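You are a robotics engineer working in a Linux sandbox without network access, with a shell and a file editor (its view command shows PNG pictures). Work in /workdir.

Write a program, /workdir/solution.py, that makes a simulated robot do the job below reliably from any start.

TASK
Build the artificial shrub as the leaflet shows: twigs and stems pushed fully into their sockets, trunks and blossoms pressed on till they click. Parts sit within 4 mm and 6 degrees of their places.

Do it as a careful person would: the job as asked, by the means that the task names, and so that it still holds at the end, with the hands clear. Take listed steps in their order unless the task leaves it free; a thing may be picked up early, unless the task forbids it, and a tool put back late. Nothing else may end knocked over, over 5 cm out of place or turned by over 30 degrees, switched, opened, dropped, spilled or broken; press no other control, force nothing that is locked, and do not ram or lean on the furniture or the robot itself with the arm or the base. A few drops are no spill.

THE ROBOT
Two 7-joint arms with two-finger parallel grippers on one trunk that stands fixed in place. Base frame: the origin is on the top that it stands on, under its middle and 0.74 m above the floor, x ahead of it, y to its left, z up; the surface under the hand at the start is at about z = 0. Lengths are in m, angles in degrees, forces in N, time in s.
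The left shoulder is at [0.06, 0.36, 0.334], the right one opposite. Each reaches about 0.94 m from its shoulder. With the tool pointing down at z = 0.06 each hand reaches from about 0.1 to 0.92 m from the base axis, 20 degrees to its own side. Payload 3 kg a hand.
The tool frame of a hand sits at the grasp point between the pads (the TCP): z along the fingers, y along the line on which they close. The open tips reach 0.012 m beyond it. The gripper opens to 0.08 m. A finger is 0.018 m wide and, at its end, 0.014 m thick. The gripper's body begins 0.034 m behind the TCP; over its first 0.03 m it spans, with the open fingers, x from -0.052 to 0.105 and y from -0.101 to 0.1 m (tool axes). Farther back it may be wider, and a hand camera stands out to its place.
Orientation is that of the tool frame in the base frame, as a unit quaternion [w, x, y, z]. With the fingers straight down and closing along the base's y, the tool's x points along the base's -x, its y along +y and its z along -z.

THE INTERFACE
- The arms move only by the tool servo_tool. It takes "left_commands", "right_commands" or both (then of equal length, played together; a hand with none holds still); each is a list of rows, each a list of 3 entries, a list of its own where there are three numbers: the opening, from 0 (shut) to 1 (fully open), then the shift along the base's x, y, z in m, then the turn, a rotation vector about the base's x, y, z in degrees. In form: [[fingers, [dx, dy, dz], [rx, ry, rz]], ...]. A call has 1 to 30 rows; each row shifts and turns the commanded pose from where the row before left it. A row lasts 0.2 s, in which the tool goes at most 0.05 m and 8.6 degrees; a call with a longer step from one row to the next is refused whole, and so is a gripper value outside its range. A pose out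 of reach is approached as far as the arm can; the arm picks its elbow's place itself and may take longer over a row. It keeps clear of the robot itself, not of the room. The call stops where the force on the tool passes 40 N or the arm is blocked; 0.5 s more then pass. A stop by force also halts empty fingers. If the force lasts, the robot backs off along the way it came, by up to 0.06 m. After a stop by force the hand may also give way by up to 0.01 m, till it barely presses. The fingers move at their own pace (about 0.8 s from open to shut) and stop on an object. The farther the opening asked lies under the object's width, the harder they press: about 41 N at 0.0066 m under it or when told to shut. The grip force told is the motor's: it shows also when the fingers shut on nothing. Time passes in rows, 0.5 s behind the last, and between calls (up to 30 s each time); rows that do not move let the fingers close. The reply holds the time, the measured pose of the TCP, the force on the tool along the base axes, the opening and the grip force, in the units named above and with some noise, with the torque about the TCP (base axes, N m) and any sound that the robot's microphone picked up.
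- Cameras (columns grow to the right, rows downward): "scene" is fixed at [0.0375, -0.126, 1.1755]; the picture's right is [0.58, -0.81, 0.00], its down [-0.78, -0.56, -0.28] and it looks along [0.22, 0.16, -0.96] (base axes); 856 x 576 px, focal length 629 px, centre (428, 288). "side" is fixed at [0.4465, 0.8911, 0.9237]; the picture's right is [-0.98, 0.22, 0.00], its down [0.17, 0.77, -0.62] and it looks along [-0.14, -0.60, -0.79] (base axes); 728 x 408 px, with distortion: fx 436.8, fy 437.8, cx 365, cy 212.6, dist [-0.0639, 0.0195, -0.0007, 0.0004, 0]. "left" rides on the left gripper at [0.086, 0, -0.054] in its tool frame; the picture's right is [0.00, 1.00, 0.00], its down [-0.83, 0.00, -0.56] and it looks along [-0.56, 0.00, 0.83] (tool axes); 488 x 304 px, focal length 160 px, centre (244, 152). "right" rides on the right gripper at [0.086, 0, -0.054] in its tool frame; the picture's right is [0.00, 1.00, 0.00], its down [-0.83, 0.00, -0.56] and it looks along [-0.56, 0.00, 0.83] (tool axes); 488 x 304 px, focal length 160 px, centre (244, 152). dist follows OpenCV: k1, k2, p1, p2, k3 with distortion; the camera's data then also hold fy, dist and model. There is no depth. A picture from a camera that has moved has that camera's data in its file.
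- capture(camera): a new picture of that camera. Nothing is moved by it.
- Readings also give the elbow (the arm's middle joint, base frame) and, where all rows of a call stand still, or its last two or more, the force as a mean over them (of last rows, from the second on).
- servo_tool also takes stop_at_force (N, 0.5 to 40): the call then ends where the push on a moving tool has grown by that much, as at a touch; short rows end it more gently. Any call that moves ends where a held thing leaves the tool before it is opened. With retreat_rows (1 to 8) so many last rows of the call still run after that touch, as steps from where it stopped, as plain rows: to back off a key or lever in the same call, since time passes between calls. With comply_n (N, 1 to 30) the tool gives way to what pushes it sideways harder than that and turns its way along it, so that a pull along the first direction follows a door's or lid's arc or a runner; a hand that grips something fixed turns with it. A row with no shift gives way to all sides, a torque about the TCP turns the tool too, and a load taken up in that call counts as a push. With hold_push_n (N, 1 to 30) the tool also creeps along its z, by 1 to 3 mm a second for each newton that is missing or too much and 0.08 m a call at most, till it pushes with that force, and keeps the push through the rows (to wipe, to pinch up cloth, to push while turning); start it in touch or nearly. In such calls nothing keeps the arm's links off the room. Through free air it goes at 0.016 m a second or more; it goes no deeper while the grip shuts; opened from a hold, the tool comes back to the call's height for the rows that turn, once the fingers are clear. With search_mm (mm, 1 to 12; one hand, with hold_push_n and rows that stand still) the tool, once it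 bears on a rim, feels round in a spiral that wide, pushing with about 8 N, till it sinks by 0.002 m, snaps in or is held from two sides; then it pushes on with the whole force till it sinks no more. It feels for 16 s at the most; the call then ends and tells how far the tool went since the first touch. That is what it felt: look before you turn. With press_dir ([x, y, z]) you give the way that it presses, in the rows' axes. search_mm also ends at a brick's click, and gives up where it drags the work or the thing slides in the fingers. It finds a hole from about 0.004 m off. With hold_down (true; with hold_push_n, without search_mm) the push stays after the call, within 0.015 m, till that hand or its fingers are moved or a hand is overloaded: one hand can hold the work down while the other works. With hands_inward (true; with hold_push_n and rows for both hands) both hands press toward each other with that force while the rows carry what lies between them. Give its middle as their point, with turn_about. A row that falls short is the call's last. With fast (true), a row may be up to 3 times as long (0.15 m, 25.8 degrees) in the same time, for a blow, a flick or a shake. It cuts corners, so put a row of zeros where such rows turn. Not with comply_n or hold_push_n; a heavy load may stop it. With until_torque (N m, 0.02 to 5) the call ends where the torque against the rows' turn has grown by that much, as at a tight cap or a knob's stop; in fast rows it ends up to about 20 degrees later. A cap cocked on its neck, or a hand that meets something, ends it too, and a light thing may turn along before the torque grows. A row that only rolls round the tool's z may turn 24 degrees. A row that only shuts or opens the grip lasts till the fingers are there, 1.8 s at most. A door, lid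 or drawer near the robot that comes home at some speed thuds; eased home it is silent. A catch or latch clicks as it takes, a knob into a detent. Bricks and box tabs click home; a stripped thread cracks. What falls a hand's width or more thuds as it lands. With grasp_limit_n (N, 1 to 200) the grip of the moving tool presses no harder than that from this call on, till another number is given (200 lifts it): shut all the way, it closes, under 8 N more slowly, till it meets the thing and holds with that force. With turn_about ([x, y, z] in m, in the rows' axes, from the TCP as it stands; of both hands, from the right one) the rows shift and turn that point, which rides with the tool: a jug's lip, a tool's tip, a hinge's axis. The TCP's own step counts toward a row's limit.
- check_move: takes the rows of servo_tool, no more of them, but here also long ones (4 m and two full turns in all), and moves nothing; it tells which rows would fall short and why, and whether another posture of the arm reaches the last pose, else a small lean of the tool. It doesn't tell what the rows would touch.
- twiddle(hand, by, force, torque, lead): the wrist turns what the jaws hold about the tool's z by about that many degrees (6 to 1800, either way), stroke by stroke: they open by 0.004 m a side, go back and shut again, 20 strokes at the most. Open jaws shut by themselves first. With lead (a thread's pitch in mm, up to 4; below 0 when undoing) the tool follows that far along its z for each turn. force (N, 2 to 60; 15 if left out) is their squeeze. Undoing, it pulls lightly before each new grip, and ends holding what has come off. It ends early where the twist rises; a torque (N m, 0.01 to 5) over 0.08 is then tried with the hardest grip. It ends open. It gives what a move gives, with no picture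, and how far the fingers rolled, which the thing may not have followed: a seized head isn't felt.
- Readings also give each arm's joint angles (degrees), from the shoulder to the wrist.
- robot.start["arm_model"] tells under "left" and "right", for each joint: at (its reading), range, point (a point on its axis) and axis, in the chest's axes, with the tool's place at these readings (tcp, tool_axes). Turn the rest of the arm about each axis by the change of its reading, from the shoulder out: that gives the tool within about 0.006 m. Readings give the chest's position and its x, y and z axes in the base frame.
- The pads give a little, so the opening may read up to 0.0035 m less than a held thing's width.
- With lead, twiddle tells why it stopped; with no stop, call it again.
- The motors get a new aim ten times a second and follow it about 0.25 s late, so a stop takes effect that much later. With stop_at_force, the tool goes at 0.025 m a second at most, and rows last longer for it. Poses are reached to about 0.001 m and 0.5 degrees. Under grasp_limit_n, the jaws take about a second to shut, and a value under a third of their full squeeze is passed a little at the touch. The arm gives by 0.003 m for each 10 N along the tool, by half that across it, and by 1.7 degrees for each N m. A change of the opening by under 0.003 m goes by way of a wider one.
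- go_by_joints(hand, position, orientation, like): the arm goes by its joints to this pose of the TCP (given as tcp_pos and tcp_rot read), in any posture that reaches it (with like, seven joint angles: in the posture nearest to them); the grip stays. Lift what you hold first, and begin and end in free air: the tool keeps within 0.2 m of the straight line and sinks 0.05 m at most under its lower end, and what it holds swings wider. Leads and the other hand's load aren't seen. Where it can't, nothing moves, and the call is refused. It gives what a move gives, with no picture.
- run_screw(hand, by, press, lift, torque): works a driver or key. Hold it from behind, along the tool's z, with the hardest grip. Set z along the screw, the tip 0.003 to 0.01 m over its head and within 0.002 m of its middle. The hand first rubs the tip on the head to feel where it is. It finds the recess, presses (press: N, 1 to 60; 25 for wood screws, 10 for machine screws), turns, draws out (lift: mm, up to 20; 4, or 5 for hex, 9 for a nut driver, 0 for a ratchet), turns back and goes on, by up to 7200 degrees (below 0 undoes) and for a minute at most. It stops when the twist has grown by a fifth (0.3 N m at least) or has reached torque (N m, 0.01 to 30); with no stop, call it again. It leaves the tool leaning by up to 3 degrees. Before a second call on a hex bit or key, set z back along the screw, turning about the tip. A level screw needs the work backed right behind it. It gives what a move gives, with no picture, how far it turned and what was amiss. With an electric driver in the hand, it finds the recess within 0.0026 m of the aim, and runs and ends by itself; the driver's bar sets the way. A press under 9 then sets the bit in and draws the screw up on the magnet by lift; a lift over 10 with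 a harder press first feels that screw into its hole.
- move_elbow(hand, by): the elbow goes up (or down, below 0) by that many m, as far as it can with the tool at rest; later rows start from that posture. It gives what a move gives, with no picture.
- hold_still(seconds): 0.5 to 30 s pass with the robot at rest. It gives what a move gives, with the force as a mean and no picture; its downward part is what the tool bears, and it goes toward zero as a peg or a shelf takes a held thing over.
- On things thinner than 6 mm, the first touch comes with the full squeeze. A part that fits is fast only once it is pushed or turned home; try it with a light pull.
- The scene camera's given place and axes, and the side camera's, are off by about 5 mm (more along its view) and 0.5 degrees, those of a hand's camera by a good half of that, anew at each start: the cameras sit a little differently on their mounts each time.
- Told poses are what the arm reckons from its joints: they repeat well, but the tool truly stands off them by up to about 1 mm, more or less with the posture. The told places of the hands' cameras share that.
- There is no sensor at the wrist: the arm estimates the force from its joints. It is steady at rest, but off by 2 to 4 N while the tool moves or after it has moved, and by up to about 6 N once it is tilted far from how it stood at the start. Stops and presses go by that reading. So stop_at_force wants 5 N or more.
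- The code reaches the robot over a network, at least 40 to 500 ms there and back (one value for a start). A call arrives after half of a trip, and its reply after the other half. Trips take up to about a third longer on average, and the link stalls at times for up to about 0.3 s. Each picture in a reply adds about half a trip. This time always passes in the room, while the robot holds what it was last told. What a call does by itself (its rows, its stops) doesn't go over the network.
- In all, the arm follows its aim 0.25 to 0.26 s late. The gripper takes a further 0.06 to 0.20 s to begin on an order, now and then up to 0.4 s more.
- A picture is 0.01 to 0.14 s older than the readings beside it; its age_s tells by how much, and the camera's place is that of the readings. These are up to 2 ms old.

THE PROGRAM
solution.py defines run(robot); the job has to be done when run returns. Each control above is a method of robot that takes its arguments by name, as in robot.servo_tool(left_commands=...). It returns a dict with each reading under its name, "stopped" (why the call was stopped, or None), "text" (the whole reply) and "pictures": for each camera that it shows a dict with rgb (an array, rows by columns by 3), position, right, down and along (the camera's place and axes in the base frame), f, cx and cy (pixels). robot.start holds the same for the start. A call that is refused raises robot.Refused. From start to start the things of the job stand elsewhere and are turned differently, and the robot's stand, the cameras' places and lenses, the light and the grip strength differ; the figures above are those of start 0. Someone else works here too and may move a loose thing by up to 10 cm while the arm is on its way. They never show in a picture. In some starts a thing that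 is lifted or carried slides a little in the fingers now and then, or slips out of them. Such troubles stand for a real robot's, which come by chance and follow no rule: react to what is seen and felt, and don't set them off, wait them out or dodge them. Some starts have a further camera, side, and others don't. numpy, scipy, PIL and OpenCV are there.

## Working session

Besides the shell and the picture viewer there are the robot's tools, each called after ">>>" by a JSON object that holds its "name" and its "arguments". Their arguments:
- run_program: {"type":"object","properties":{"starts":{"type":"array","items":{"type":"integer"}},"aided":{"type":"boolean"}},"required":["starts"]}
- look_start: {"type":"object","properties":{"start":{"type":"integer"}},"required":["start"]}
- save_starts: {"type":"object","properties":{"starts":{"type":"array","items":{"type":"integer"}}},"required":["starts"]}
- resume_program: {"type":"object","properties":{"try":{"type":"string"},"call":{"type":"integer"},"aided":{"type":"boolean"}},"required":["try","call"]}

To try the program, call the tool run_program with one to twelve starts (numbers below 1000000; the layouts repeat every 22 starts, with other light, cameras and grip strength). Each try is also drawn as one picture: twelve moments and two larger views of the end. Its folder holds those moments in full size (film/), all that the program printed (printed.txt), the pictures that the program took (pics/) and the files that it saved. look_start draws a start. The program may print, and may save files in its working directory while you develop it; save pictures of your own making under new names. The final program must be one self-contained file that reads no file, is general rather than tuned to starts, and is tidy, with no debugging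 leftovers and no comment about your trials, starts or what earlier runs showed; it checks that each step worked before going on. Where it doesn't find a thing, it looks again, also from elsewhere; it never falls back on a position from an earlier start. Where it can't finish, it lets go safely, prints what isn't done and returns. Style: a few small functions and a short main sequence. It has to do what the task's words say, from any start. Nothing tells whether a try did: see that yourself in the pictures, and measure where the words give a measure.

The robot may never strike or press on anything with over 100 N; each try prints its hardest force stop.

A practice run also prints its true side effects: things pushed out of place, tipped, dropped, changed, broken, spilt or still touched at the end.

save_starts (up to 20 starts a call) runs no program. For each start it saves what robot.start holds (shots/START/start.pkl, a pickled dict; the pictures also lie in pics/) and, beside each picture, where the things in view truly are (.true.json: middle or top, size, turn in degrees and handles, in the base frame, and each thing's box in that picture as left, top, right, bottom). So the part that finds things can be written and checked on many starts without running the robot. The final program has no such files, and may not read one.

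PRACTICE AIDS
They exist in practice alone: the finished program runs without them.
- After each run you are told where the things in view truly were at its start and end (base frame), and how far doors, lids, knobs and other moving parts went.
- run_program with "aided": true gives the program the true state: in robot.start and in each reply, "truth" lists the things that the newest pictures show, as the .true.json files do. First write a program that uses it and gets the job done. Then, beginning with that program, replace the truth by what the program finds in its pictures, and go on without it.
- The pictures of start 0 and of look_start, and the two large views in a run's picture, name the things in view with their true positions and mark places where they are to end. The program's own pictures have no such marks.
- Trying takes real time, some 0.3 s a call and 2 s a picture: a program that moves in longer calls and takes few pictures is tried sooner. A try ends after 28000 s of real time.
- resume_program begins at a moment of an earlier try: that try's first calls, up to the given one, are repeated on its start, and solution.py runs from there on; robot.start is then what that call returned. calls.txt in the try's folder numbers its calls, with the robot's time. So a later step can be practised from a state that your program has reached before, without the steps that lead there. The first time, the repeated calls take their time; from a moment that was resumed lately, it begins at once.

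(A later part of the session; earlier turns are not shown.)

```bash
cd /workdir; cat src/3_arms*
```

```text
# ---------------------------------------------------------------- the arms

DOWN = turn(Y, 180)
LEAST_WRIST_BEND = 6
STIFFNESS = 3000
BERTH = 0.029
LEVERS = np.radians([0.65, 0.65, 0.5, 0.55, 0.35, 0.35, 0.12])
Plan = namedtuple('Plan', 'cost posture tag')
UPPER_ARM, FOREARM, WRIST_TO_TCP = np.array([[0.0825, 0, 0.316], [-0.0825, 0, 0.384], [-0.088, 0, 0.207]])
POLE = np.vstack([np.linspace((-0.015, 0, 0.08, 0.025), (-0.17, 0, 0.8, 0.025), 24), (-0.15, 0, 0.88, 0.12),
                  np.linspace((-0.12, 0, 0.087, 0.03), (0.052, 0, 0.087, 0.03), 9), (0, 0, 0.02, 0.055), (0, 0, 0.05, 0.045)])


def about(axis, radians):
    """Rotation matrices about one axis."""
    (x, y, z), radians = axis, radians[:, None, None]
    cross = np.array([(0, -z, y), (z, 0, -x), (-y, x, 0)])
    return np.eye(3) + np.sin(radians) * cross + (1 - np.cos(radians)) * (cross @ cross)


def camera_pose(picture):
    pose = shift(*picture['position'])
    pose[:3, :3] = Rotation.from_matrix(np.transpose([picture[k] for k in ('right', 'down', 'along')])).as_matrix()
    return pose


def hand_balls(width):
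    """The hand as balls (x, y, z, radius) in the tool frame."""
    balls = [(x, y, -0.046, 0.013) for x in (-0.008, 0.008) for y in np.linspace(-0.09, 0.09, 11)]
    balls += [(0, y, -0.063, 0.026) for y in np.linspace(-0.078, 0.078, 7)]
    balls += [(0, y, -0.088, 0.03) for y in np.linspace(-0.075, 0.075, 7)]
    balls += [(-0.038, 0, -0.056, 0.019), (-0.038, 0, -0.072, 0.019), (0.093, 0, -0.065, 0.019),
              (0.066, 0, -0.076, 0.009), (0.048, 0, -0.083, 0.009), (0, 0.07, -0.125, 0.03), (0, -0.07, -0.125, 0.03)]
    balls += [(0, 0, z, 0.048) for z in (-0.14, -0.175, -0.21, -0.25)]
    for side in (-1, 1):
        balls += [(x, side * (width / 2 + 0.007), z, 0.0072) for x in (-0.003, 0.003) for z in (0.0055, -0.004)]
        balls += [(0, side * (width / 2 + 0.013), -0.016, 0.011), (0, side * (width / 2 + 0.017), -0.027, 0.012)]
    return np.array(balls)


@functools.cache
def part_balls(kind):
    points = thin_out(CLOUDS[kind], 0.01)
    return np.c_[points, np.full(len(points), 0.002)]


def gap_between(a, b):
    """Least gap between two sets of balls; the first may be a stack of sets."""
    distance = np.sqrt(np.maximum((a[..., :3] ** 2).sum(-1)[..., None] + (b[..., :3] ** 2).sum(-1)[..., None, :]
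                                  - 2 * a[..., :3] @ np.swapaxes(b[..., :3], -1, -2), 0))
    return (distance - a[..., 3, None] - b[..., None, :, 3]).min((-1, -2))


class Obstacles:
    """What a hand has to keep clear of: the table, the room round it, points on things, and the rest of the robot.

    The berth round the robot is a little wider than the robot itself asks for, so some of it may be dared.
    """

    def __init__(self, points, balls, floor, dared):
        self.tree = cKDTree(points, compact_nodes=False, balanced_tree=False)
        self.balls, self.floor, self.dared = balls, floor, dared

    def gap(self, balls):
        x, y, z, radius = np.moveaxis(balls, -1, 0)
        things = self.tree.query(balls[..., :3], eps=0.05, distance_upper_bound=0.1)[0] - 0.001
        room = np.maximum(np.minimum(0.45 - abs(x - 0.3), 0.9 - abs(y)), z - 0.3)
        return (np.minimum(np.minimum(things, room), z - self.floor + 0.002) - radius).min(-1)


class Arm:
    def __init__(self, robot, name):
        self.robot, self.name = robot, name
        model = robot.start['arm_model'][name]
        self.low, self.high = np.array(model['range'], float).T
        self.low[5] = LEAST_WRIST_BEND
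        self.shoulder = np.add(robot.start['chest position'], model['point'][0])
        self.mirror = np.sign(model['axis'][0][2])
        self.signs = np.where(np.arange(7) % 2, 1, self.mirror)
        self.opening, self.load, self.grey, self.slack = 1.0, None, None, play()
        self.grip = play(self)
        self.read(robot.start)
        self.aim = self.pose
        self.camera = Frame(inverse(self.pose) @ camera_pose(robot.start['pictures'][name]), self)

    def at(self, view=None):
        """The tool's true pose: the told one, with the slack by which it is off in this posture."""
        pose, slack = view.tools[self] if view else (self.pose, self.slack)
        return pose @ slack.local

    def chain(self, view=None):
        return [(view.tools[self][1] if view else self.slack, self.at(view))]

    def read(self, reply):
        self.pose = shift(*reply[self.name + '_tcp_pos'])
        self.pose[:3, :3] = Rotation.from_quat(np.roll(reply[self.name + '_tcp_rot'], -1)).as_matrix()
        self.joints = np.array(reply[self.name + '_joint angles'])
        self.width = reply[self.name + '_grip_width']
        self.force = np.array(reply[self.name + '_contact_force'])
        return reply

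    def postures(self, pose):
        """All joint angles that reach the pose, on a grid of the last joint."""
        a7 = np.radians(np.arange(self.low[6] + 2, self.high[6], 4)) * self.mirror
        r6 = pose[:3, :3] @ about(Z, -a7)
        wrist = pose[:3, 3] - r6 @ WRIST_TO_TCP - self.shoulder
        l1, l2 = np.linalg.norm(UPPER_ARM), np.linalg.norm(FOREARM)
        with np.errstate(invalid='ignore', divide='ignore'):
            a4 = (np.arccos(((wrist ** 2).sum(1) - l1 ** 2 - l2 ** 2) / (2 * l1 * l2))
                  + np.arcsin(UPPER_ARM[0] / l1) - np.arcsin(FOREARM[0] / l2))
            ux = UPPER_ARM[0] * np.cos(a4) - UPPER_ARM[2] * np.sin(a4) + FOREARM[0]
            uz = UPPER_ARM[0] * np.sin(a4) + UPPER_ARM[2] * np.cos(a4) + FOREARM[2]
            v = np.einsum('nji,nj->ni', r6, wrist)
            a5 = np.arcsin(-v[:, 1] / ux)
        found = np.flatnonzero(np.isfinite(a5))
        if not len(found):
            return np.empty((0, 7))
        a5 = np.r_[a5[found], np.pi - a5[found]]
        a4, a7, r6, ux, uz, v = (value[np.r_[found, found]] for value in (a4, a7, r6, ux, uz, v))
        a6 = np.arctan2(ux * np.cos(a5), uz) - np.arctan2(v[:, 0], v[:, 2])
        r3 = r6 @ about(Y, -a6) @ about(Z, -a5) @ about(Y, -a4)
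        a1, a2 = np.arctan2(r3[:, 1, 2], r3[:, 0, 2]), np.arccos(np.clip(r3[:, 2, 2], -1, 1))
        a3 = np.arctan2(r3[:, 2, 1], -r3[:, 2, 0])
        q = np.vstack([np.c_[a1, a2, a3, a4, a5, a6, a7], np.c_[a1 + np.pi, -a2, a3 + np.pi, a4, a5, a6, a7]])
        middle = (self.low + self.high) / 2
        q = (np.degrees(q) * self.signs - middle + 180) % 360 - 180 + middle
        return q[self.leeway(q) > 3]

    def leeway(self, q):
        return np.minimum(q - self.low, self.high - q).min(-1)

    def body(self, q):
        """For each row of joint angles: the tool's pose, and balls for the column, upper arm and forearm."""
        a = np.radians(np.atleast_2d(q)) * self.signs
        r2 = about(Z, a[:, 0]) @ about(Y, a[:, 1])
        r3 = r2 @ about(Z, a[:, 2])
        r4 = r3 @ about(Y, a[:, 3])
        r5 = r4 @ about(Z, a[:, 4])
        r6 = r5 @ about(Y, a[:, 5])
        shoulder = np.tile(self.shoulder, (len(a), 1))
        elbow = shoulder + r3 @ UPPER_ARM
        wrist = elbow + r4 @ FOREARM
        tool = np.tile(np.eye(4), (len(a), 1, 1))
        tool[:, :3, :3], tool[:, :3, 3] = r6 @ about(Z, a[:, 6]), wrist + r6 @ WRIST_TO_TCP

        def balls(origin, axes, *rows):
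            rows = np.array(rows) * (1, self.mirror, 1, 1)
            return np.dstack([origin[:, None] + rows[:, :3] @ np.swapaxes(axes, 1, 2), np.tile(rows[:, 3], (len(a), 1))])

        column = balls(shoulder, np.tile(np.eye(3), (len(a), 1, 1)), (-0.068, 0.008, -0.3, 0.082),
                       (0.007, 0.006, -0.282, 0.073), (0.005, 0.006, -0.228, 0.075), (0, 0, -0.173, 0.06))
        turret = balls(shoulder, about(Z, a[:, 0]), (0, -0.012, -0.112, 0.06), (0, -0.005, -0.055, 0.066),
                       (0, -0.073, 0, 0.055), (0, 0.073, 0, 0.055), (0, 0, 0, 0.06))
        upper = np.hstack([balls(shoulder, r2, (0, 0.03, 0.07, 0.056), (0, 0, 0.13, 0.06), (0, 0, 0.19, 0.06)),
                           balls(elbow, r3, (-0.06, 0, -0.07, 0.062), (0, -0.055, 0, 0.06), (0, 0.055, 0, 0.06),
                                 (0, 0, 0, 0.06))])
        fore = np.hstack([balls(wrist, r5, (0, 0, -0.3, 0.064), (0, 0, -0.24, 0.062), (0, 0.03, -0.19, 0.055),
                                (0, 0.07, -0.14, 0.04), (0, 0.08, -0.1, 0.04), (0, 0.08, -0.05, 0.042),
                                (0, 0.073, 0, 0.052), (0, -0.006, -0.004, 0.058)),
                          balls(wrist, r6, (-0.045, 0, 0, 0.052))])
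        return tool, np.hstack([column, turret]), upper, fore

    def held(self):
        """The load's pose in the tool frame."""
        return self.grip.local @ self.load.local

    def own_balls(self):
        """The hand and its load as balls in the tool frame."""
        hand = hand_balls(self.width)
        return np.vstack([hand, placed(self.held(), part_balls(self.load.kind))]) if self.load else hand

    def all_balls(self, joints, berth=0.0):
        """The arm and the hand as balls, those of the arm larger by the berth."""
        tool, *links = self.body(joints)
        balls = np.hstack([*links, placed(tool, hand_balls(self.width))])[0]
        balls[balls[:, 3] >= 0.04, 3] += berth
        return balls

    def gaps(self, q, balls, obstacles):
        """The least gap, for each row of joint angles, with these balls riding on the tool.

        Gaps to the robot itself have their margins taken off already, and so count tenfold.
        """
        tool, column, upper, fore = self.body(q)
        hand = placed(tool, balls)
        own = np.min([gap_between(np.hstack([upper, fore, hand]), obstacles.balls) - 0.004,
                      gap_between(hand, np.hstack([column, upper])) - BERTH, gap_between(fore[:, 2:], column) - BERTH,
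                      gap_between(hand[:, balls[:, 2] > -0.12], fore[:, :6]) + 0.02], axis=0) + obstacles.dared
        return np.min([obstacles.gap(hand), obstacles.gap(np.hstack([upper[:, 3:], fore])) - 0.012, 10 * own], axis=0)

    def plan(self, poses, balls, obstacles, margin, tag=None):
        """The best way through poses that follow each other closely, or None."""
        room = obstacles.gap(placed(np.array(poses), balls)).min()
        q = self.postures(poses[0]) if room > margin else ()
        if not len(q):
            return None
        cost = np.abs(q - self.joints).mean(1) / 200 - self.body(q)[2][:, -1, 2] + 60 * max(0.012 - room, 0)
        chain = [q]
        for pose in poses[1:]:
            options = self.postures(pose)
            if not len(options):
                return None
            distance = np.abs(q[:, None] - options).max(-1)
            q = options[distance.argmin(1)]
            cost += np.where(distance.min(1) > 30, np.inf, distance.min(1) / 100)
            chain.append(q)
        chain = np.array(chain)
        cost += np.maximum(20 - self.leeway(chain).min(0), 0) ** 2 / 200
        best = [i for i in np.argsort(cost)[:48:3] if np.isfinite(cost[i])]
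        for some in filter(None, (best[:2], best[2:])):
            gaps = self.gaps(chain[:, some].reshape(-1, 7), balls, obstacles).reshape(len(poses), -1).min(0)
            costs = cost[some] + 20 * np.maximum(min(room, 0.03) - gaps, 0) + np.where(gaps > margin, 0, np.inf)
            if np.isfinite(costs.min()):
                return Plan(costs.min(), chain[0, some[costs.argmin()]], tag)
        return None

    def route(self, goal, obstacles, effort):
        """Joint waypoints to the goal, by growing a tree from each end and shortening what they find."""
        balls, ends = self.own_balls(), np.array([self.joints, goal])
        end_gaps = self.gaps(ends, balls, obstacles) - 0.002

        def advance(a, b):
            """The farthest point on the line from a to b that is reached with the margin."""
            q = np.linspace(a, b, int(joint_distance(a, b) / 0.015) + 2)
            needed = np.minimum((end_gaps + 0.05 * joint_distance(q[:, None], ends)).min(1), margin)
            for i in range(1, len(q), 8):
                blocked = self.gaps(q[i:i + 8], balls, obstacles) < needed[i:i + 8]
                if blocked.any():
                    return q[i + blocked.argmax() - 1]
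            return b

        trees = [[[ends[0]]], [[ends[1]]]]
        aim = ends[0]
        for step in range(effort):
            margin, paths = max(0.03 - step / 10000, 0.008), []
            for tree in trees[::1 if step % 2 else -1]:
                paths.append(tree[joint_distance(np.array([path[-1] for path in tree]), aim).argmin()])
                aim, wanted = advance(paths[-1][-1], aim), aim
                if joint_distance(aim, paths[-1][-1]) > 0:
                    tree.append(paths[-1] + [aim])
            if aim is wanted:
                way = paths[0] + [aim] + paths[1][::-1]
                log('  route', step) if step > 60 else 0  #dbg
                return shorten(way if step % 2 else way[::-1], lambda a, b: advance(a, b) is b)[1:]
            tree = trees[step % 2]
            aim = np.clip(RANDOM.normal(tree[RANDOM.integers(len(tree))][-1], RANDOM.choice((8, 20, 50))), self.low + 4, self.high - 4)
        raise NoWay(f'there is no free way for the {self.name} arm')

    def travel(self, goal, obstacles, effort=2000):
        """Go by the joints to a posture, round the obstacles."""
        for _ in range(8):
            if all(self.follow(q, obstacles) for q in self.route(goal, obstacles, effort)):
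                return
            if np.abs(self.body(goal)[0][0] - self.pose).max() < 0.015:
                return
        raise NoWay(f'the {self.name} arm did not get to its place')

    def follow(self, goal, obstacles):
        """Hop along the line to a posture, in shorter hops near things. Tells whether the arm kept to the line."""
        path = np.linspace(self.joints, goal, int(np.abs(goal - self.joints).max() / 5) + 2)
        tools, _, _, forearms = self.body(path)
        room = obstacles.gap(placed(tools, self.own_balls()))
        at = 0
        while at < len(path) - 1:
            end = at + 1
            while end + 1 < len(path) and is_direct(tools[at:end + 2, :3, 3]) and 5 * (end - at) < 20 + 1200 * room[at:end + 2].min():
                end += 1
            while not self.hop(tools[end], path[end]):
                if end == at + 1:
                    self.move(tools[end], 0.04)
                    break
                end = (at + end + 1) // 2
            at = end
            if np.abs(self.body(self.joints)[3] - forearms[at]).max() > 0.03:
                log('off', self.name, path[at].round(), self.joints.round())  #dbg
                return False
        return True

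    def hop(self, pose, like):
        """Go by the joints to a pose, in a posture like this one. Tells whether the robot agreed to."""
        try:
            reply = self.robot.go_by_joints(hand=self.name, position=pose[:3, 3].tolist(), like=like.tolist(),
                                            orientation=np.roll(Rotation.from_matrix(pose[:3, :3]).as_quat(), 1).tolist())
        except self.robot.Refused:
            log('refused', self.joints, like.round())  #dbg
            return False
        self.slack, self.aim = play(), pose
        self.take_in(reply)
        return True

    def take_in(self, reply, may_stop=False):
        self.read(reply)
        if reply['stopped']:
            self.aim = self.pose
            if not may_stop:
                raise Trouble(f'the {self.name} arm was stopped')
        return reply

    def servo(self, way, spin=0 * Z, rows=1, **options):
        """Shift and turn the commanded pose, in equal rows."""
        steps = np.diff(np.round(np.linspace(0 * Z, way, rows + 1), 4), axis=0)
        spins = np.diff(np.round(np.linspace(0 * Z, spin, rows + 1), 1), axis=0)
        commands = [[self.opening, step.tolist(), spin.tolist()] for step, spin in zip(steps, spins)]
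        place = self.aim[:3, 3] + steps.sum(0)
        self.aim = turn(spins.sum(0), 1) @ self.aim
        self.aim[:3, 3] = place
        return self.take_in(self.robot.servo_tool(**{self.name + '_commands': commands}, **options), 'stop_at_force' in options)

    def move(self, pose, step):
        """Move the tool straight through free air to a told pose. Returns by how much it missed."""
        way, spin = pose[:3, 3] - self.aim[:3, 3], rotation_between(self.aim, pose)
        self.servo(way, spin, int(min(max(np.linalg.norm(way) / step, np.linalg.norm(spin) / 6) + 1, 30)))
        miss = max(np.linalg.norm(self.lag()), np.linalg.norm(rotation_between(self.aim, self.pose)) / 600)
        if miss > 0.0012:
            log('    miss', (self.lag() * 1000).round(1), rotation_between(self.aim, self.pose).round(1))  #dbg
            self.aim = self.pose
        return miss

    def glide(self, pose, step=0.03):
        """Move the tool straight through free air, and make sure that it got there."""
        pose = pose @ inverse(self.slack.local)
        if self.move(pose, step) > 0.0012 and self.move(pose, step) > 0.004:
            raise Trouble(f'the {self.name} arm fell short')

    def lag(self):
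        """How far the tool is held back from where it was told to go."""
        return self.aim[:3, 3] - self.pose[:3, 3]

    def set_fingers(self, width, **options):
        self.opening = float(np.clip(width / 0.08, 0, 1))
        self.servo(0 * Z, **options)


def cheapest(options):
    return min(filter(None, options), key=lambda option: option.cost, default=None)


def joint_distance(a, b):
    return np.linalg.norm((a - b) * LEVERS, axis=-1)


def is_direct(path):
    """Whether a hop may take this path of the tool."""
    strays = np.linalg.norm(path - np.linspace(path[0], path[-1], len(path)), axis=1).max()
    return strays < 0.1 and path[:, 2].min() > min(path[0, 2], path[-1, 2]) - 0.03


def placed(poses, balls):
    """The balls of a frame at its pose, or at each of its poses."""
    centres = balls[:, :3] @ np.swapaxes(poses[..., :3, :3], -1, -2) + poses[..., None, :3, 3]
    return np.concatenate([centres, 0 * centres[..., :1] + balls[:, 3:]], -1)


def shorten(way, free):
    for _ in range(2):
        dense = [q for a, b in zip(way, way[1:]) for q in (a, (a + b) / 2)] + [way[-1]]
        way, at = [dense[0]], 0
        while at < len(dense) - 1:
            at = next(i for i in range(len(dense) - 1, at, -1) if i == at + 1 or free(dense[at], dense[i]))
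            way.append(dense[at])
        way.reverse()
    return way
```

```bash
cd /workdir; cat src/4_vision* src/5_finding*
```

```text
# ---------------------------------------------------------------- seeing

# Shares of a thing's outline that have to lie on edges in the pictures.
FAINT, PLAIN, FAIR, CLEAR = 0.15, 0.3, 0.4, 0.55


def ramp(value, low, high):
    return np.clip((value - low) / (high - low), 0, 1)


def sample(image, pixels):
    pixels = np.asarray(pixels, np.float32) - 0.5
    return cv2.remap(np.float32(image), pixels[..., 0], pixels[..., 1], cv2.INTER_LINEAR, borderMode=cv2.BORDER_REPLICATE)


def overlaps(pixels, window):
    return ((pixels.max(-2) > window[0]) & (pixels.min(-2) < window[1])).all(-1)


class View:
    """A picture of a hand's camera, with where the robot was when it was taken."""

    def __init__(self, picture, arm, arms):
        self.arm, self.focal = arm, picture['f']
        self.centre = np.array([picture['cx'], picture['cy']])
        self.tools, self.camera = {a: (a.pose, a.slack) for a in arms}, arm.camera
        self.image = picture['rgb']
        self.size = np.array(self.image.shape[1::-1])
        self.balls = np.vstack([POLE] + [a.all_balls(a.joints) for a in arms])
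        self.colours = None

    def logs(self):
        return np.log(cv2.GaussianBlur(np.float32(self.image), (0, 0), 0.6) + 6)

    def project(self, points):
        """Pixels and depths of points."""
        local = carry(inverse(self.camera.at(self)), points)
        return self.centre + self.focal * local[..., :2] / np.maximum(local[..., 2:], 0.005), local[..., 2]

    def inside(self, pixels, depth):
        return (depth > 0.02) & (pixels > 3).all(-1) & (pixels < self.size - 3).all(-1)

    def table_logs(self):
        """The colours seen where the middle of the table lies."""
        pixels, depth = self.project(np.mgrid[0.15:0.5:0.01, -0.45:0.45:0.01, 0:1].reshape(3, -1).T)
        return self.logs()[tuple(pixels[self.inside(pixels, depth)].astype(int).T[::-1])]

    def colour(self, name):
        """How much each pixel looks like this colour, judged against the grey of the table."""
        if self.colours is None:
            red, green, blue = np.moveaxis(self.logs() - self.arm.grey, 2, 0)
            u, v, light = red - green, blue - green, (red + green + blue) / 3
            warm = ramp(np.minimum(u, -v), 0.04, 0.13)
            green, pink, brown = ramp(-u - 0.35 * v, 0.08, 0.24), ramp(u + v, 0.2, 0.45), warm * ramp(light, -0.15, -0.55)
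            colours = {'green': green, 'pink': pink, 'warm': warm, 'grey': 1 - np.max([green, pink, warm], axis=0),
                       'bark': brown - 0.7 * cv2.morphologyEx(brown, cv2.MORPH_OPEN, np.ones((25, 25))),
                       'yellow': ramp(-v, 0.2, 0.5), 'black': ramp(light, -0.3, -2.5),
                       'ink': ramp(cv2.medianBlur(np.uint8(light * 50 + 190), 15) - (light * 50 + 190), 1, 8)}
            self.colours = {key: np.uint8(255 * value) for key, value in colours.items()}
        return self.colours[name] / np.float32(255)

    def robot_pieces(self, window):
        """The outlines of the balls that stand for the robot."""
        rays, radii = self.balls[:, :3] - self.camera.at(self)[:3, 3], self.balls[:, 3] + 0.002
        distance = np.linalg.norm(rays, axis=1)
        side = np.cross(rays, (0.3, 0.5, 0.8))
        axes = np.stack([side, np.cross(rays / distance[:, None], side)], 1) / np.linalg.norm(side, axis=1)[:, None, None]
        widths = radii / np.sqrt(np.maximum(1 - (radii / distance) ** 2, 0.1))
        pixels, depth = self.project(self.balls[:, None, :3] + CIRCLE @ axes * widths[:, None, None])
        shown = overlaps(pixels, window) & (depth.max(1) > 0.02) & (distance > np.maximum(radii, 0.035))
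        return [(distance[i], None, 'hand' if distance[i] < 0.14 else 'arm', None, cv2.convexHull(np.float32(pixels[i]))[:, 0])
                for i in np.flatnonzero(shown)]

    def draw(self, things, window=None):
        """The pieces of the things from far to near, and a double-size map of which one each pixel shows."""
        window = (0, self.size) if window is None else window
        pieces, eye = self.robot_pieces(window), self.camera.at(self)[:3, 3]
        for thing in things:
            points = carry(thing.at(self), CORNERS[thing.kind])
            pixels, depth = self.project(points)
            if not overlaps(pixels, window):
                continue
            distance = np.linalg.norm(points - eye, axis=1)
            for (colour, corners), end in zip(SHAPES[thing.kind], ENDS[thing.kind]):
                own = np.s_[end - len(corners):end]
                if depth[own].min() > 0.012 and corners[:, 2].max() > thing.sunk:
                    hull = cv2.convexHull(pixels[own].astype(np.float32), returnPoints=False)[:, 0]
                    far = distance[own].mean() if thing.kind in PARTS else distance[own].max()
                    pieces.append((far, thing, colour, corners[hull], pixels[own][hull]))
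        pieces.sort(key=lambda piece: -piece[0])
        labels = np.full(2 * self.size[::-1], -1, np.int16)
        for i, piece in enumerate(pieces):
            cv2.fillConvexPoly(labels, np.round(piece[4] * 16 - 4).astype(np.int32), i, shift=3)
        return pieces, labels

    def outlines(self, wanted, things):
        """For each wanted thing, its visible outline: points in its frame, normals in the picture, and colours."""
        pixels, depth = self.project(np.vstack([carry(thing.at(self), CORNERS[thing.kind]) for thing in wanted]))
        pixels = pixels[self.inside(pixels, depth)]
        if not len(pixels):
            return []
        pieces, labels = self.draw(things, (pixels.min(0) - 9, pixels.max(0) + 9))
        colours = np.array([piece[2] for piece in pieces] + ['table'])
        found = {}
        for i, (_, thing, colour, corners, pixels) in enumerate(pieces):
            if thing not in wanted:
                continue
            sides = np.roll(pixels, -1, 0) - pixels
            lengths = np.linalg.norm(sides, axis=1) + 1e-9
            at = np.interp(np.arange(0.7, lengths.sum(), 1.5), np.r_[0, lengths.cumsum()], np.arange(len(sides) + 1))
            side, part = at.astype(int), at[:, None] % 1
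            points = corners[side] + part * (np.roll(corners, -1, 0) - corners)[side]
            normals = (sides[:, ::-1] * (1, -1) / lengths[:, None])[side]
            where, depth = self.project(carry(thing.at(self), points))
            shown = self.inside(where, depth)
            within, beyond, farther = (labels[tuple(((where + d * normals) * 2 * shown[:, None]).astype(int).T[::-1])]
                                       for d in (-0.7, 0.7, 1.8))
            shown &= (colours[within] == colour) & (beyond < i)
            for label in (beyond, farther):
                shown &= (colours[label] != colour) & (colours[label] != 'hand')
            found.setdefault((thing, colour), []).append(np.c_[points, normals][shown])
        return [(thing, colour, np.vstack(rows)) for (thing, colour), rows in found.items() if sum(map(len, rows))]

    def edges(self, pixels, normals, colour, reach):
        """How far along each normal the edge of a patch of this colour lies, and how plain it is."""
        offsets = np.arange(-reach - 2, reach + 2.1, 0.5)
        lines = pixels[:, None] + offsets[:, None] * normals[:, None]
        aside = 0.7 * normals[:, None, ::-1] * (1, -1)
        values = np.mean(np.split(sample(self.image, np.vstack([lines + aside, lines - aside])), 2), axis=0)
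        alike = sample(self.colour('warm' if colour in ('brown', 'wood') else colour), lines)
        step = values[:, 5:-3] - values[:, 3:-5]
        contrast = np.linalg.norm(step, axis=2)
        score = contrast / (values[:, :-8] + values[:, 8:] + 50).mean(2)
        score *= (0.15 + alike[:, 1:-7]) * (1.3 - alike[:, 7:-1]) * np.exp(-0.5 * (offsets[4:-4] / reach) ** 2)
        if colour in ('brown', 'green', 'black'):
            score *= np.where(step.sum(2) > 0, 1, 0.3)
        peak = (contrast[:, 1:-1] >= contrast[:, :-2]) & (contrast[:, 1:-1] > contrast[:, 2:])
        score = score[:, 1:-1] * peak
        row, best = np.arange(len(score)), score.argmax(1)
        before, top, after = (contrast[row, best + k] for k in range(3))
        fraction = np.clip((before - after) / (before - 2 * top + after - 1e-6) / 2, -0.5, 0.5)
        return offsets[5:-5][best] + fraction / 2, ramp(score[row, best], 0.02, 0.16)


def fit(views, wanted, things, free, reaches=(6, 4, 3, 2, 2), with_slack=True):
    """Move the free frames till the outlines of the wanted things lie on the edges in the views.

    free gives, for each frame, how far it may be off along and about its own axes, in mm and degrees.
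    Returns the share of the outline that has an edge on it.
    """
    slacks = {slack: (0.5, 0.1) for view in views for _, slack in view.tools.values() if with_slack}
    free = {**slacks, **free}
    spread = np.concatenate([np.r_[np.ones(3) * mm / 1000, np.ones(3) * np.radians(deg)] for mm, deg in free.values()])
    slots = {frame: np.s_[6 * i:6 * i + 6] for i, frame in enumerate(free)}
    moved = np.concatenate([np.zeros(6) if f.home is None else twist_of(inverse(f.home) @ f.local) for f in free]) / spread
    for reach in reaches:
        rows, misses, weights = [np.empty((0, len(spread)))], [[]], [[]]
        for view in views:
            eye = view.camera.at(view)
            for thing, colour, outline in view.outlines(wanted, things):
                points, normals = carry(thing.at(view), outline[:, :3]), outline[:, 3:]
                pixels, depth = view.project(points)
                miss, weight = view.edges(pixels, normals, colour, reach)
                slope = np.c_[normals * view.focal, -(normals * (pixels - view.centre)).sum(1)] / depth[:, None] @ eye[:3, :3].T
                row = np.zeros((len(points), len(spread)))
                for sign, start in ((1, thing), (-1, view.camera)):
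                    for frame, pose in start.chain(view):
                        if frame in slots:
                            row[:, slots[frame]] += sign * np.hstack([slope @ pose[:3, :3],
                                                                      np.cross(points - pose[:3, 3], slope) @ pose[:3, :3]])
                rows.append(row * spread)
                misses.append(miss)
                weights.append(weight)
        rows, misses, weights = np.vstack(rows), np.concatenate(misses), np.concatenate(weights)
        step = np.zeros(len(spread))
        for width in (2, 1, 0.5, 0.35):
            weighted = rows.T * weights / (1 + ((misses - rows @ step) / (width * reach)) ** 2) ** 2
            normal = weighted @ rows + np.eye(len(spread))
            step = np.linalg.solve(normal, weighted @ misses - moved)
        moved += step
        for frame, slot in slots.items():
            twist = (step * spread)[slot]
            frame.local = frame.local @ shift(*twist[:3]) @ turn(twist[3:], np.degrees(1))
    return (weights * (np.abs(misses - rows @ step) < 0.9)).sum() / (len(weights) + 20)


def settle(views, thing, things, guesses=(), spread=(4, 6), enough=CLEAR):
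    """Fit a thing from its own pose, and while that is poor from each guess and from around the best.

    Returns the share of its outline that the views bear out.
    """
    def attempt(local):
        thing.local = local
        return fit(views, thing.with_riders(things), things, {thing: spread}, (4, 3, 2), with_slack=False), thing.local

    def best():
        return max(tried, key=lambda result: result[0] + 0.05 * (result is tried[0]))

    tried = [attempt(thing.local)]
    tried += (attempt(guess) for guess in guesses if best()[0] < enough)
    middle = shift(*CLOUDS[thing.kind].mean(0))
    for scale in np.linspace(0, 1, 4):
        if 0.1 < best()[0] < CLEAR:
            move, spin = RANDOM.normal(0, scale, (2, 3))
            tried.append(attempt(best()[1] @ middle @ shift(*move * spread[0] / 2000) @ turn(spin, spread[1]) @ inverse(middle)))
    log('    settle', thing.kind, np.round([t[0] for t in tried], 2))  #dbg
    share, thing.local = best()
    return share


def spins_of(thing):
    """The poses that a thing would have if it were turned about its axis."""
    return [thing.local @ turn(Z, spin) for spin in (20, -20, 40, -40, 60, -60, 80, -80)]


# ---------------------------------------------------------------- finding

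CHANNELS = 'green', 'bark', 'pink', 'warm', 'ink'
TABLE = np.array([(-0.04, -0.8, -0.004), (0.7, 0.8, 0.172)])
STOCK = {'planter': 1, 'twig': 4, 'ring': 1, 'stem': 3, 'blossom': 3, 'twig block': 1, 'stem block': 1,
         'trunk block': 1, 'lower': 1, 'upper': 1, 'leaflet': 1}
USUAL_SCORE = {'planter': 0.75, 'twig': 0.42, 'ring': 0.75, 'stem': 0.45, 'blossom': 0.7, 'twig block': 0.75,
               'stem block': 0.75, 'trunk block': 0.75, 'lower': 0.48, 'upper': 0.52, 'leaflet': 0.35}
LOOK_ALIKES = {'twig': [turn(Z, 90) @ shift(z=z) for z in (-0.018, 0.018)], 'stem': [turn(Z, 90)], 'lower': [turn(Z, 90)],
               'blossom': [shift(z=0.036) @ DOWN]}


def template(kind):
    """Points on a thing and beside it, with the channel that each is looked up in and its weight."""
    channel_of = {'green': 0, 'brown': 3 if kind == 'planter' else 1, 'pink': 2, 'wood': 3, 'ink': 4}
    pieces = [(fill(corners, 0.004), channel_of[colour]) for colour, corners in SHAPES[kind] if colour in channel_of]
    body = np.vstack([np.c_[points, np.full(len(points), channel)] for points, channel in pieces])
    if kind == 'blossom':
        body = body[body[:, 3] == 2]
    on = RANDOM.permutation(body)[:240]
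    beside = body[RANDOM.integers(len(body), size=8000)]
    beside[:, :2] += 0.014 * CIRCLE[RANDOM.integers(12, size=8000)]
    beside = beside[cKDTree(body[:, :3]).query(beside[:, :3])[0] > 0.009][:160]
    weights = np.r_[np.full(len(on), 1 / len(on)), np.full(len(beside), -1 / len(beside))]
    return np.vstack([on, beside])[:, :3], np.vstack([on, beside])[:, 3].astype(int), weights


TEMPLATES = {kind: template(kind) for kind in SHAPES}


class Volume:
    """How much each place in a box looks like each colour, in all the views in which nothing known hides it."""
    STEP = 0.004

    def __init__(self, views, known):
        self.views, self.known = views, list(known)
        self.origin, self.size = TABLE[0], np.round((TABLE[1] - TABLE[0]) / self.STEP).astype(int)
        sums, seen = np.zeros((2, *self.size[::-1], 3), np.float32), np.zeros((*self.size[::-1], 1), np.uint8)
        for view in views:
            pieces, labels = view.draw(known)
            tops = [carry(thing.at(view), corners)[:, 2].max() if thing else 1 for _, thing, _, corners, _ in pieces]
            cover = cv2.dilate(np.float32(tops + [-1])[labels[::2, ::2]], np.ones((3, 3)))
            layers = [np.log(view.colour(name) * 0.85 + 0.15) for name in CHANNELS] + [cover]
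            images = cv2.merge(layers[:3]), cv2.merge(layers[3:])
            lens = np.c_[np.diag((view.focal, view.focal, 0))[:, :2], (*view.centre - 0.5, 1), 0 * Z]
            matrix = lens @ inverse(view.camera.at(view)) @ shift(*self.origin) @ np.diag((self.STEP,) * 3 + (1,))
            depth = matrix[2, 0] * np.arange(self.size[0]) + matrix[2, 1] * np.arange(self.size[1])[:, None]
            for k in range(self.size[2]):
                plane = np.c_[matrix[:, :2], matrix[:, 3] + k * matrix[:, 2]]
                cuts = [cv2.warpPerspective(image, plane, self.size[:2], flags=cv2.INTER_LINEAR | cv2.WARP_INVERSE_MAP,
                                            borderValue=(0, 0, 1)) for image in images]
                shown = np.uint8((depth + plane[2, 2] > 0.03) & (cuts[1][..., 2] < self.origin[2] + k * self.STEP))
                for total, cut in zip(sums[:, k], cuts):
                    cv2.accumulate(cut, total, shown)
                seen[k, ..., 0] += shown
        self.values = np.empty((*self.size[::-1], len(CHANNELS)), np.float16)
        for k, count in enumerate(seen):
            logs = (np.dstack(sums[:, k])[..., :len(CHANNELS)] - 0.6) / (count + 0.3)
            self.values[k] = np.where(count > 1, (np.exp(logs) - 0.15) / 0.85, 0)
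        for thing in known:
            self.erase(thing)

    def cells(self, points):
        index = np.clip(((points - self.origin) / self.STEP + 0.5).astype(int), 0, self.size - 1)
        return index[..., 2], index[..., 1], index[..., 0]

    def erase(self, thing):
        """Take out what a thing accounts for."""
        around = thin_out(thing.cloud(), self.STEP)[:, None] + np.mgrid[-1:2, -1:2, -1:2].reshape(3, -1).T * 0.006
        self.values[self.cells(around)] = 0

    def best_shift(self, things):
        """The shift over the table after which these things together fit best."""
        ways = np.mgrid[-0.12:0.12:self.STEP, -0.12:0.12:self.STEP, 0:1].reshape(3, -1).T
        return shift(*ways[sum(self.score(t.kind, t.at()[:3, :3], t.at()[:3, 3] + ways) for t in things).argmax()])

    def score(self, kind, turns, places):
        """How well the kind of thing fits at each of these poses."""
        points, channels, weights = TEMPLATES[kind]
        turns = np.broadcast_to(turns, (*places.shape, 3)).reshape(-1, 3, 3)
        batches = zip(*(np.array_split(values, len(turns) // 100 + 1) for values in (turns, places.reshape(-1, 1, 3))))
        return np.concatenate([self.values[(*self.cells(points @ np.swapaxes(r, 1, 2) + p), channels)] @ weights
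                               for r, p in batches]).reshape(places.shape[:-1])

    def search(self, kind, count=16000):
        """Different poses in which a kind of thing fits well and could rest on something, the best first, and its score."""
        points, channels, weights = TEMPLATES[kind]
        main = np.bincount(channels[weights > 0]).argmax()
        anchors = points[(channels == main) & (weights > 0)]
        corners = thin_out(CORNERS[kind][ConvexHull(CORNERS[kind], qhull_options='QJ').vertices], 0.004)
        middle, highest = anchors.mean(0), 0.07 * (kind in PARTS)
        hot = np.argwhere(self.values[..., main] > 0.4)[:, ::-1] * self.STEP + self.origin
        if not len(hot):
            return [], 0
        tumbles = (np.arange(count) % 4 > 0) & (kind in PARTS)
        turns = np.where(tumbles[:, None, None], Rotation.random(count, RANDOM).as_matrix(), about(Z, RANDOM.uniform(0, 7, count)))
        places = RANDOM.choice(hot, count) - np.einsum('nij,nj->ni', turns, RANDOM.choice(anchors, count))
        lowest = (turns[:, 2] @ corners.T).min(1) + places[:, 2]
        places[:, 2] += np.clip(lowest, 0, highest * (np.arange(count) % 3 == 0)) - lowest
        scores = self.score(kind, turns, places) - 0.03 * tumbles
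        for step, scale in enumerate(np.geomspace(1, 0.08, 22)):
            keep = best_unlike(kind, turns, places + turns @ middle, scores, max(int(200 * 0.87 ** step), 24))
            turns, places, scores, tumbles = turns[keep], places[keep], scores[keep], tumbles[keep]
            noise = RANDOM.normal(0, scale, (2, 12, len(keep), 3))
            spins = noise[0] * np.where(tumbles[:, None], 0.3, Z * (0.4 if kind in PARTS else 0.12))
            new_turns = Rotation.from_rotvec(spins.reshape(-1, 3)).as_matrix().reshape(12, -1, 3, 3) @ turns
            new_places = places + (turns - new_turns) @ middle + noise[1] * 0.008
            lowest = (new_turns[..., 2, :] @ corners.T).min(2) + new_places[..., 2]
            new_places[..., 2] += np.clip(lowest, 0, highest) - lowest
            new_scores = self.score(kind, new_turns, new_places) - 0.03 * tumbles
            best = new_scores.argmax(0), np.arange(len(keep))
            better = new_scores[best] > scores
            for old, new in ((turns, new_turns), (places, new_places), (scores, new_scores)):
                old[better] = new[best][better]
        poses = np.tile(np.eye(4), (len(scores), 1, 1))
        poses[:, :3, :3], poses[:, :3, 3] = turns, places
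        return [poses[i] for i in np.argsort(-scores) if scores[i] > 0.35 * USUAL_SCORE[kind]], scores.max()

    def confirm(self, kind, poses):
        """The thing at that one of the poses that the edges in the views bear out best, and its share."""
        tried = []
        for thing in (Thing(kind, pose) for pose in poses):
            views, things = nearest(self.views, thing), self.known + [thing]
            share = fit(views, [thing], things, {thing: (4, 6)}, (4, 3, 2), with_slack=False)
            tried.append((share * self.is_new(thing), thing, views, things))
            if tried[-1][0] > CLEAR:
                break
        log('   confirm', kind, np.round([t[0] for t in tried], 2))  #dbg
        _, thing, views, things = max(tried, key=lambda result: result[0])
        if kind == 'ring' and thing.local[2, 2] < 0:
            thing.local = thing.local @ shift(z=0.0136) @ DOWN
        share = settle(views, thing, things, [thing.local @ change for change in LOOK_ALIKES.get(kind, ())], enough=1)
        return thing, share * self.is_new(thing)

    def is_new(self, thing):
        return all(np.linalg.norm(thing.middle() - other.middle()) > 0.014 for other in self.known)

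    def pick_out(self, kinds, least_share):
        """Things of these kinds, the best fitting first."""
        found, best, kinds = [], {}, list(kinds)
        while kinds:
            best.update({kind: self.search(kind) for kind in dict.fromkeys(kinds) if kind not in best})
            kind = max(best, key=lambda k: best[k][1] / USUAL_SCORE[k])
            poses, score = best.pop(kind)
            if poses and kind in PARTS:
                thing, share = self.confirm(kind, poses)
            elif poses:
                thing, share = Thing(kind, poses[0]), score > 0.6 * USUAL_SCORE[kind]
            if not poses or share < least_share:
                kinds = [k for k in kinds if k != kind]
                continue
            kinds.remove(kind)
            found.append(thing)
            self.known.append(thing)
            self.erase(thing)
            best = {k: (p, s) for k, (p, s) in best.items() if not p or self.score(k, p[0][:3, :3], p[0][:3, 3]) > s - 0.02}
        return found


def best_unlike(kind, turns, middles, scores, count):
    """Indices of the best scoring poses, leaving out those that are much like a better one."""
    marks = [middles / 0.015, turns[..., 2] / 0.4]
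    if kind not in SQUAT:
        marks.append((turns[..., :, None, 0] * turns[..., None, :, 0]).reshape(-1, 9) / 0.5)
    marks, order, kept = np.hstack(marks), np.argsort(-scores)[:3000], []
    while len(order) and len(kept) < count:
        kept.append(order[0])
        order = order[np.linalg.norm(marks[order] - marks[order[0]], axis=1) > 1]
    return kept


def nearest(views, thing, count=6):
    """The views that show a thing from nearest by."""
    middle = thing.middle()
    showing = [view for view in views if view.inside(*view.project(middle))]
    return sorted(showing, key=lambda view: np.linalg.norm(view.camera.at(view)[:3, 3] - middle))[:count]
```

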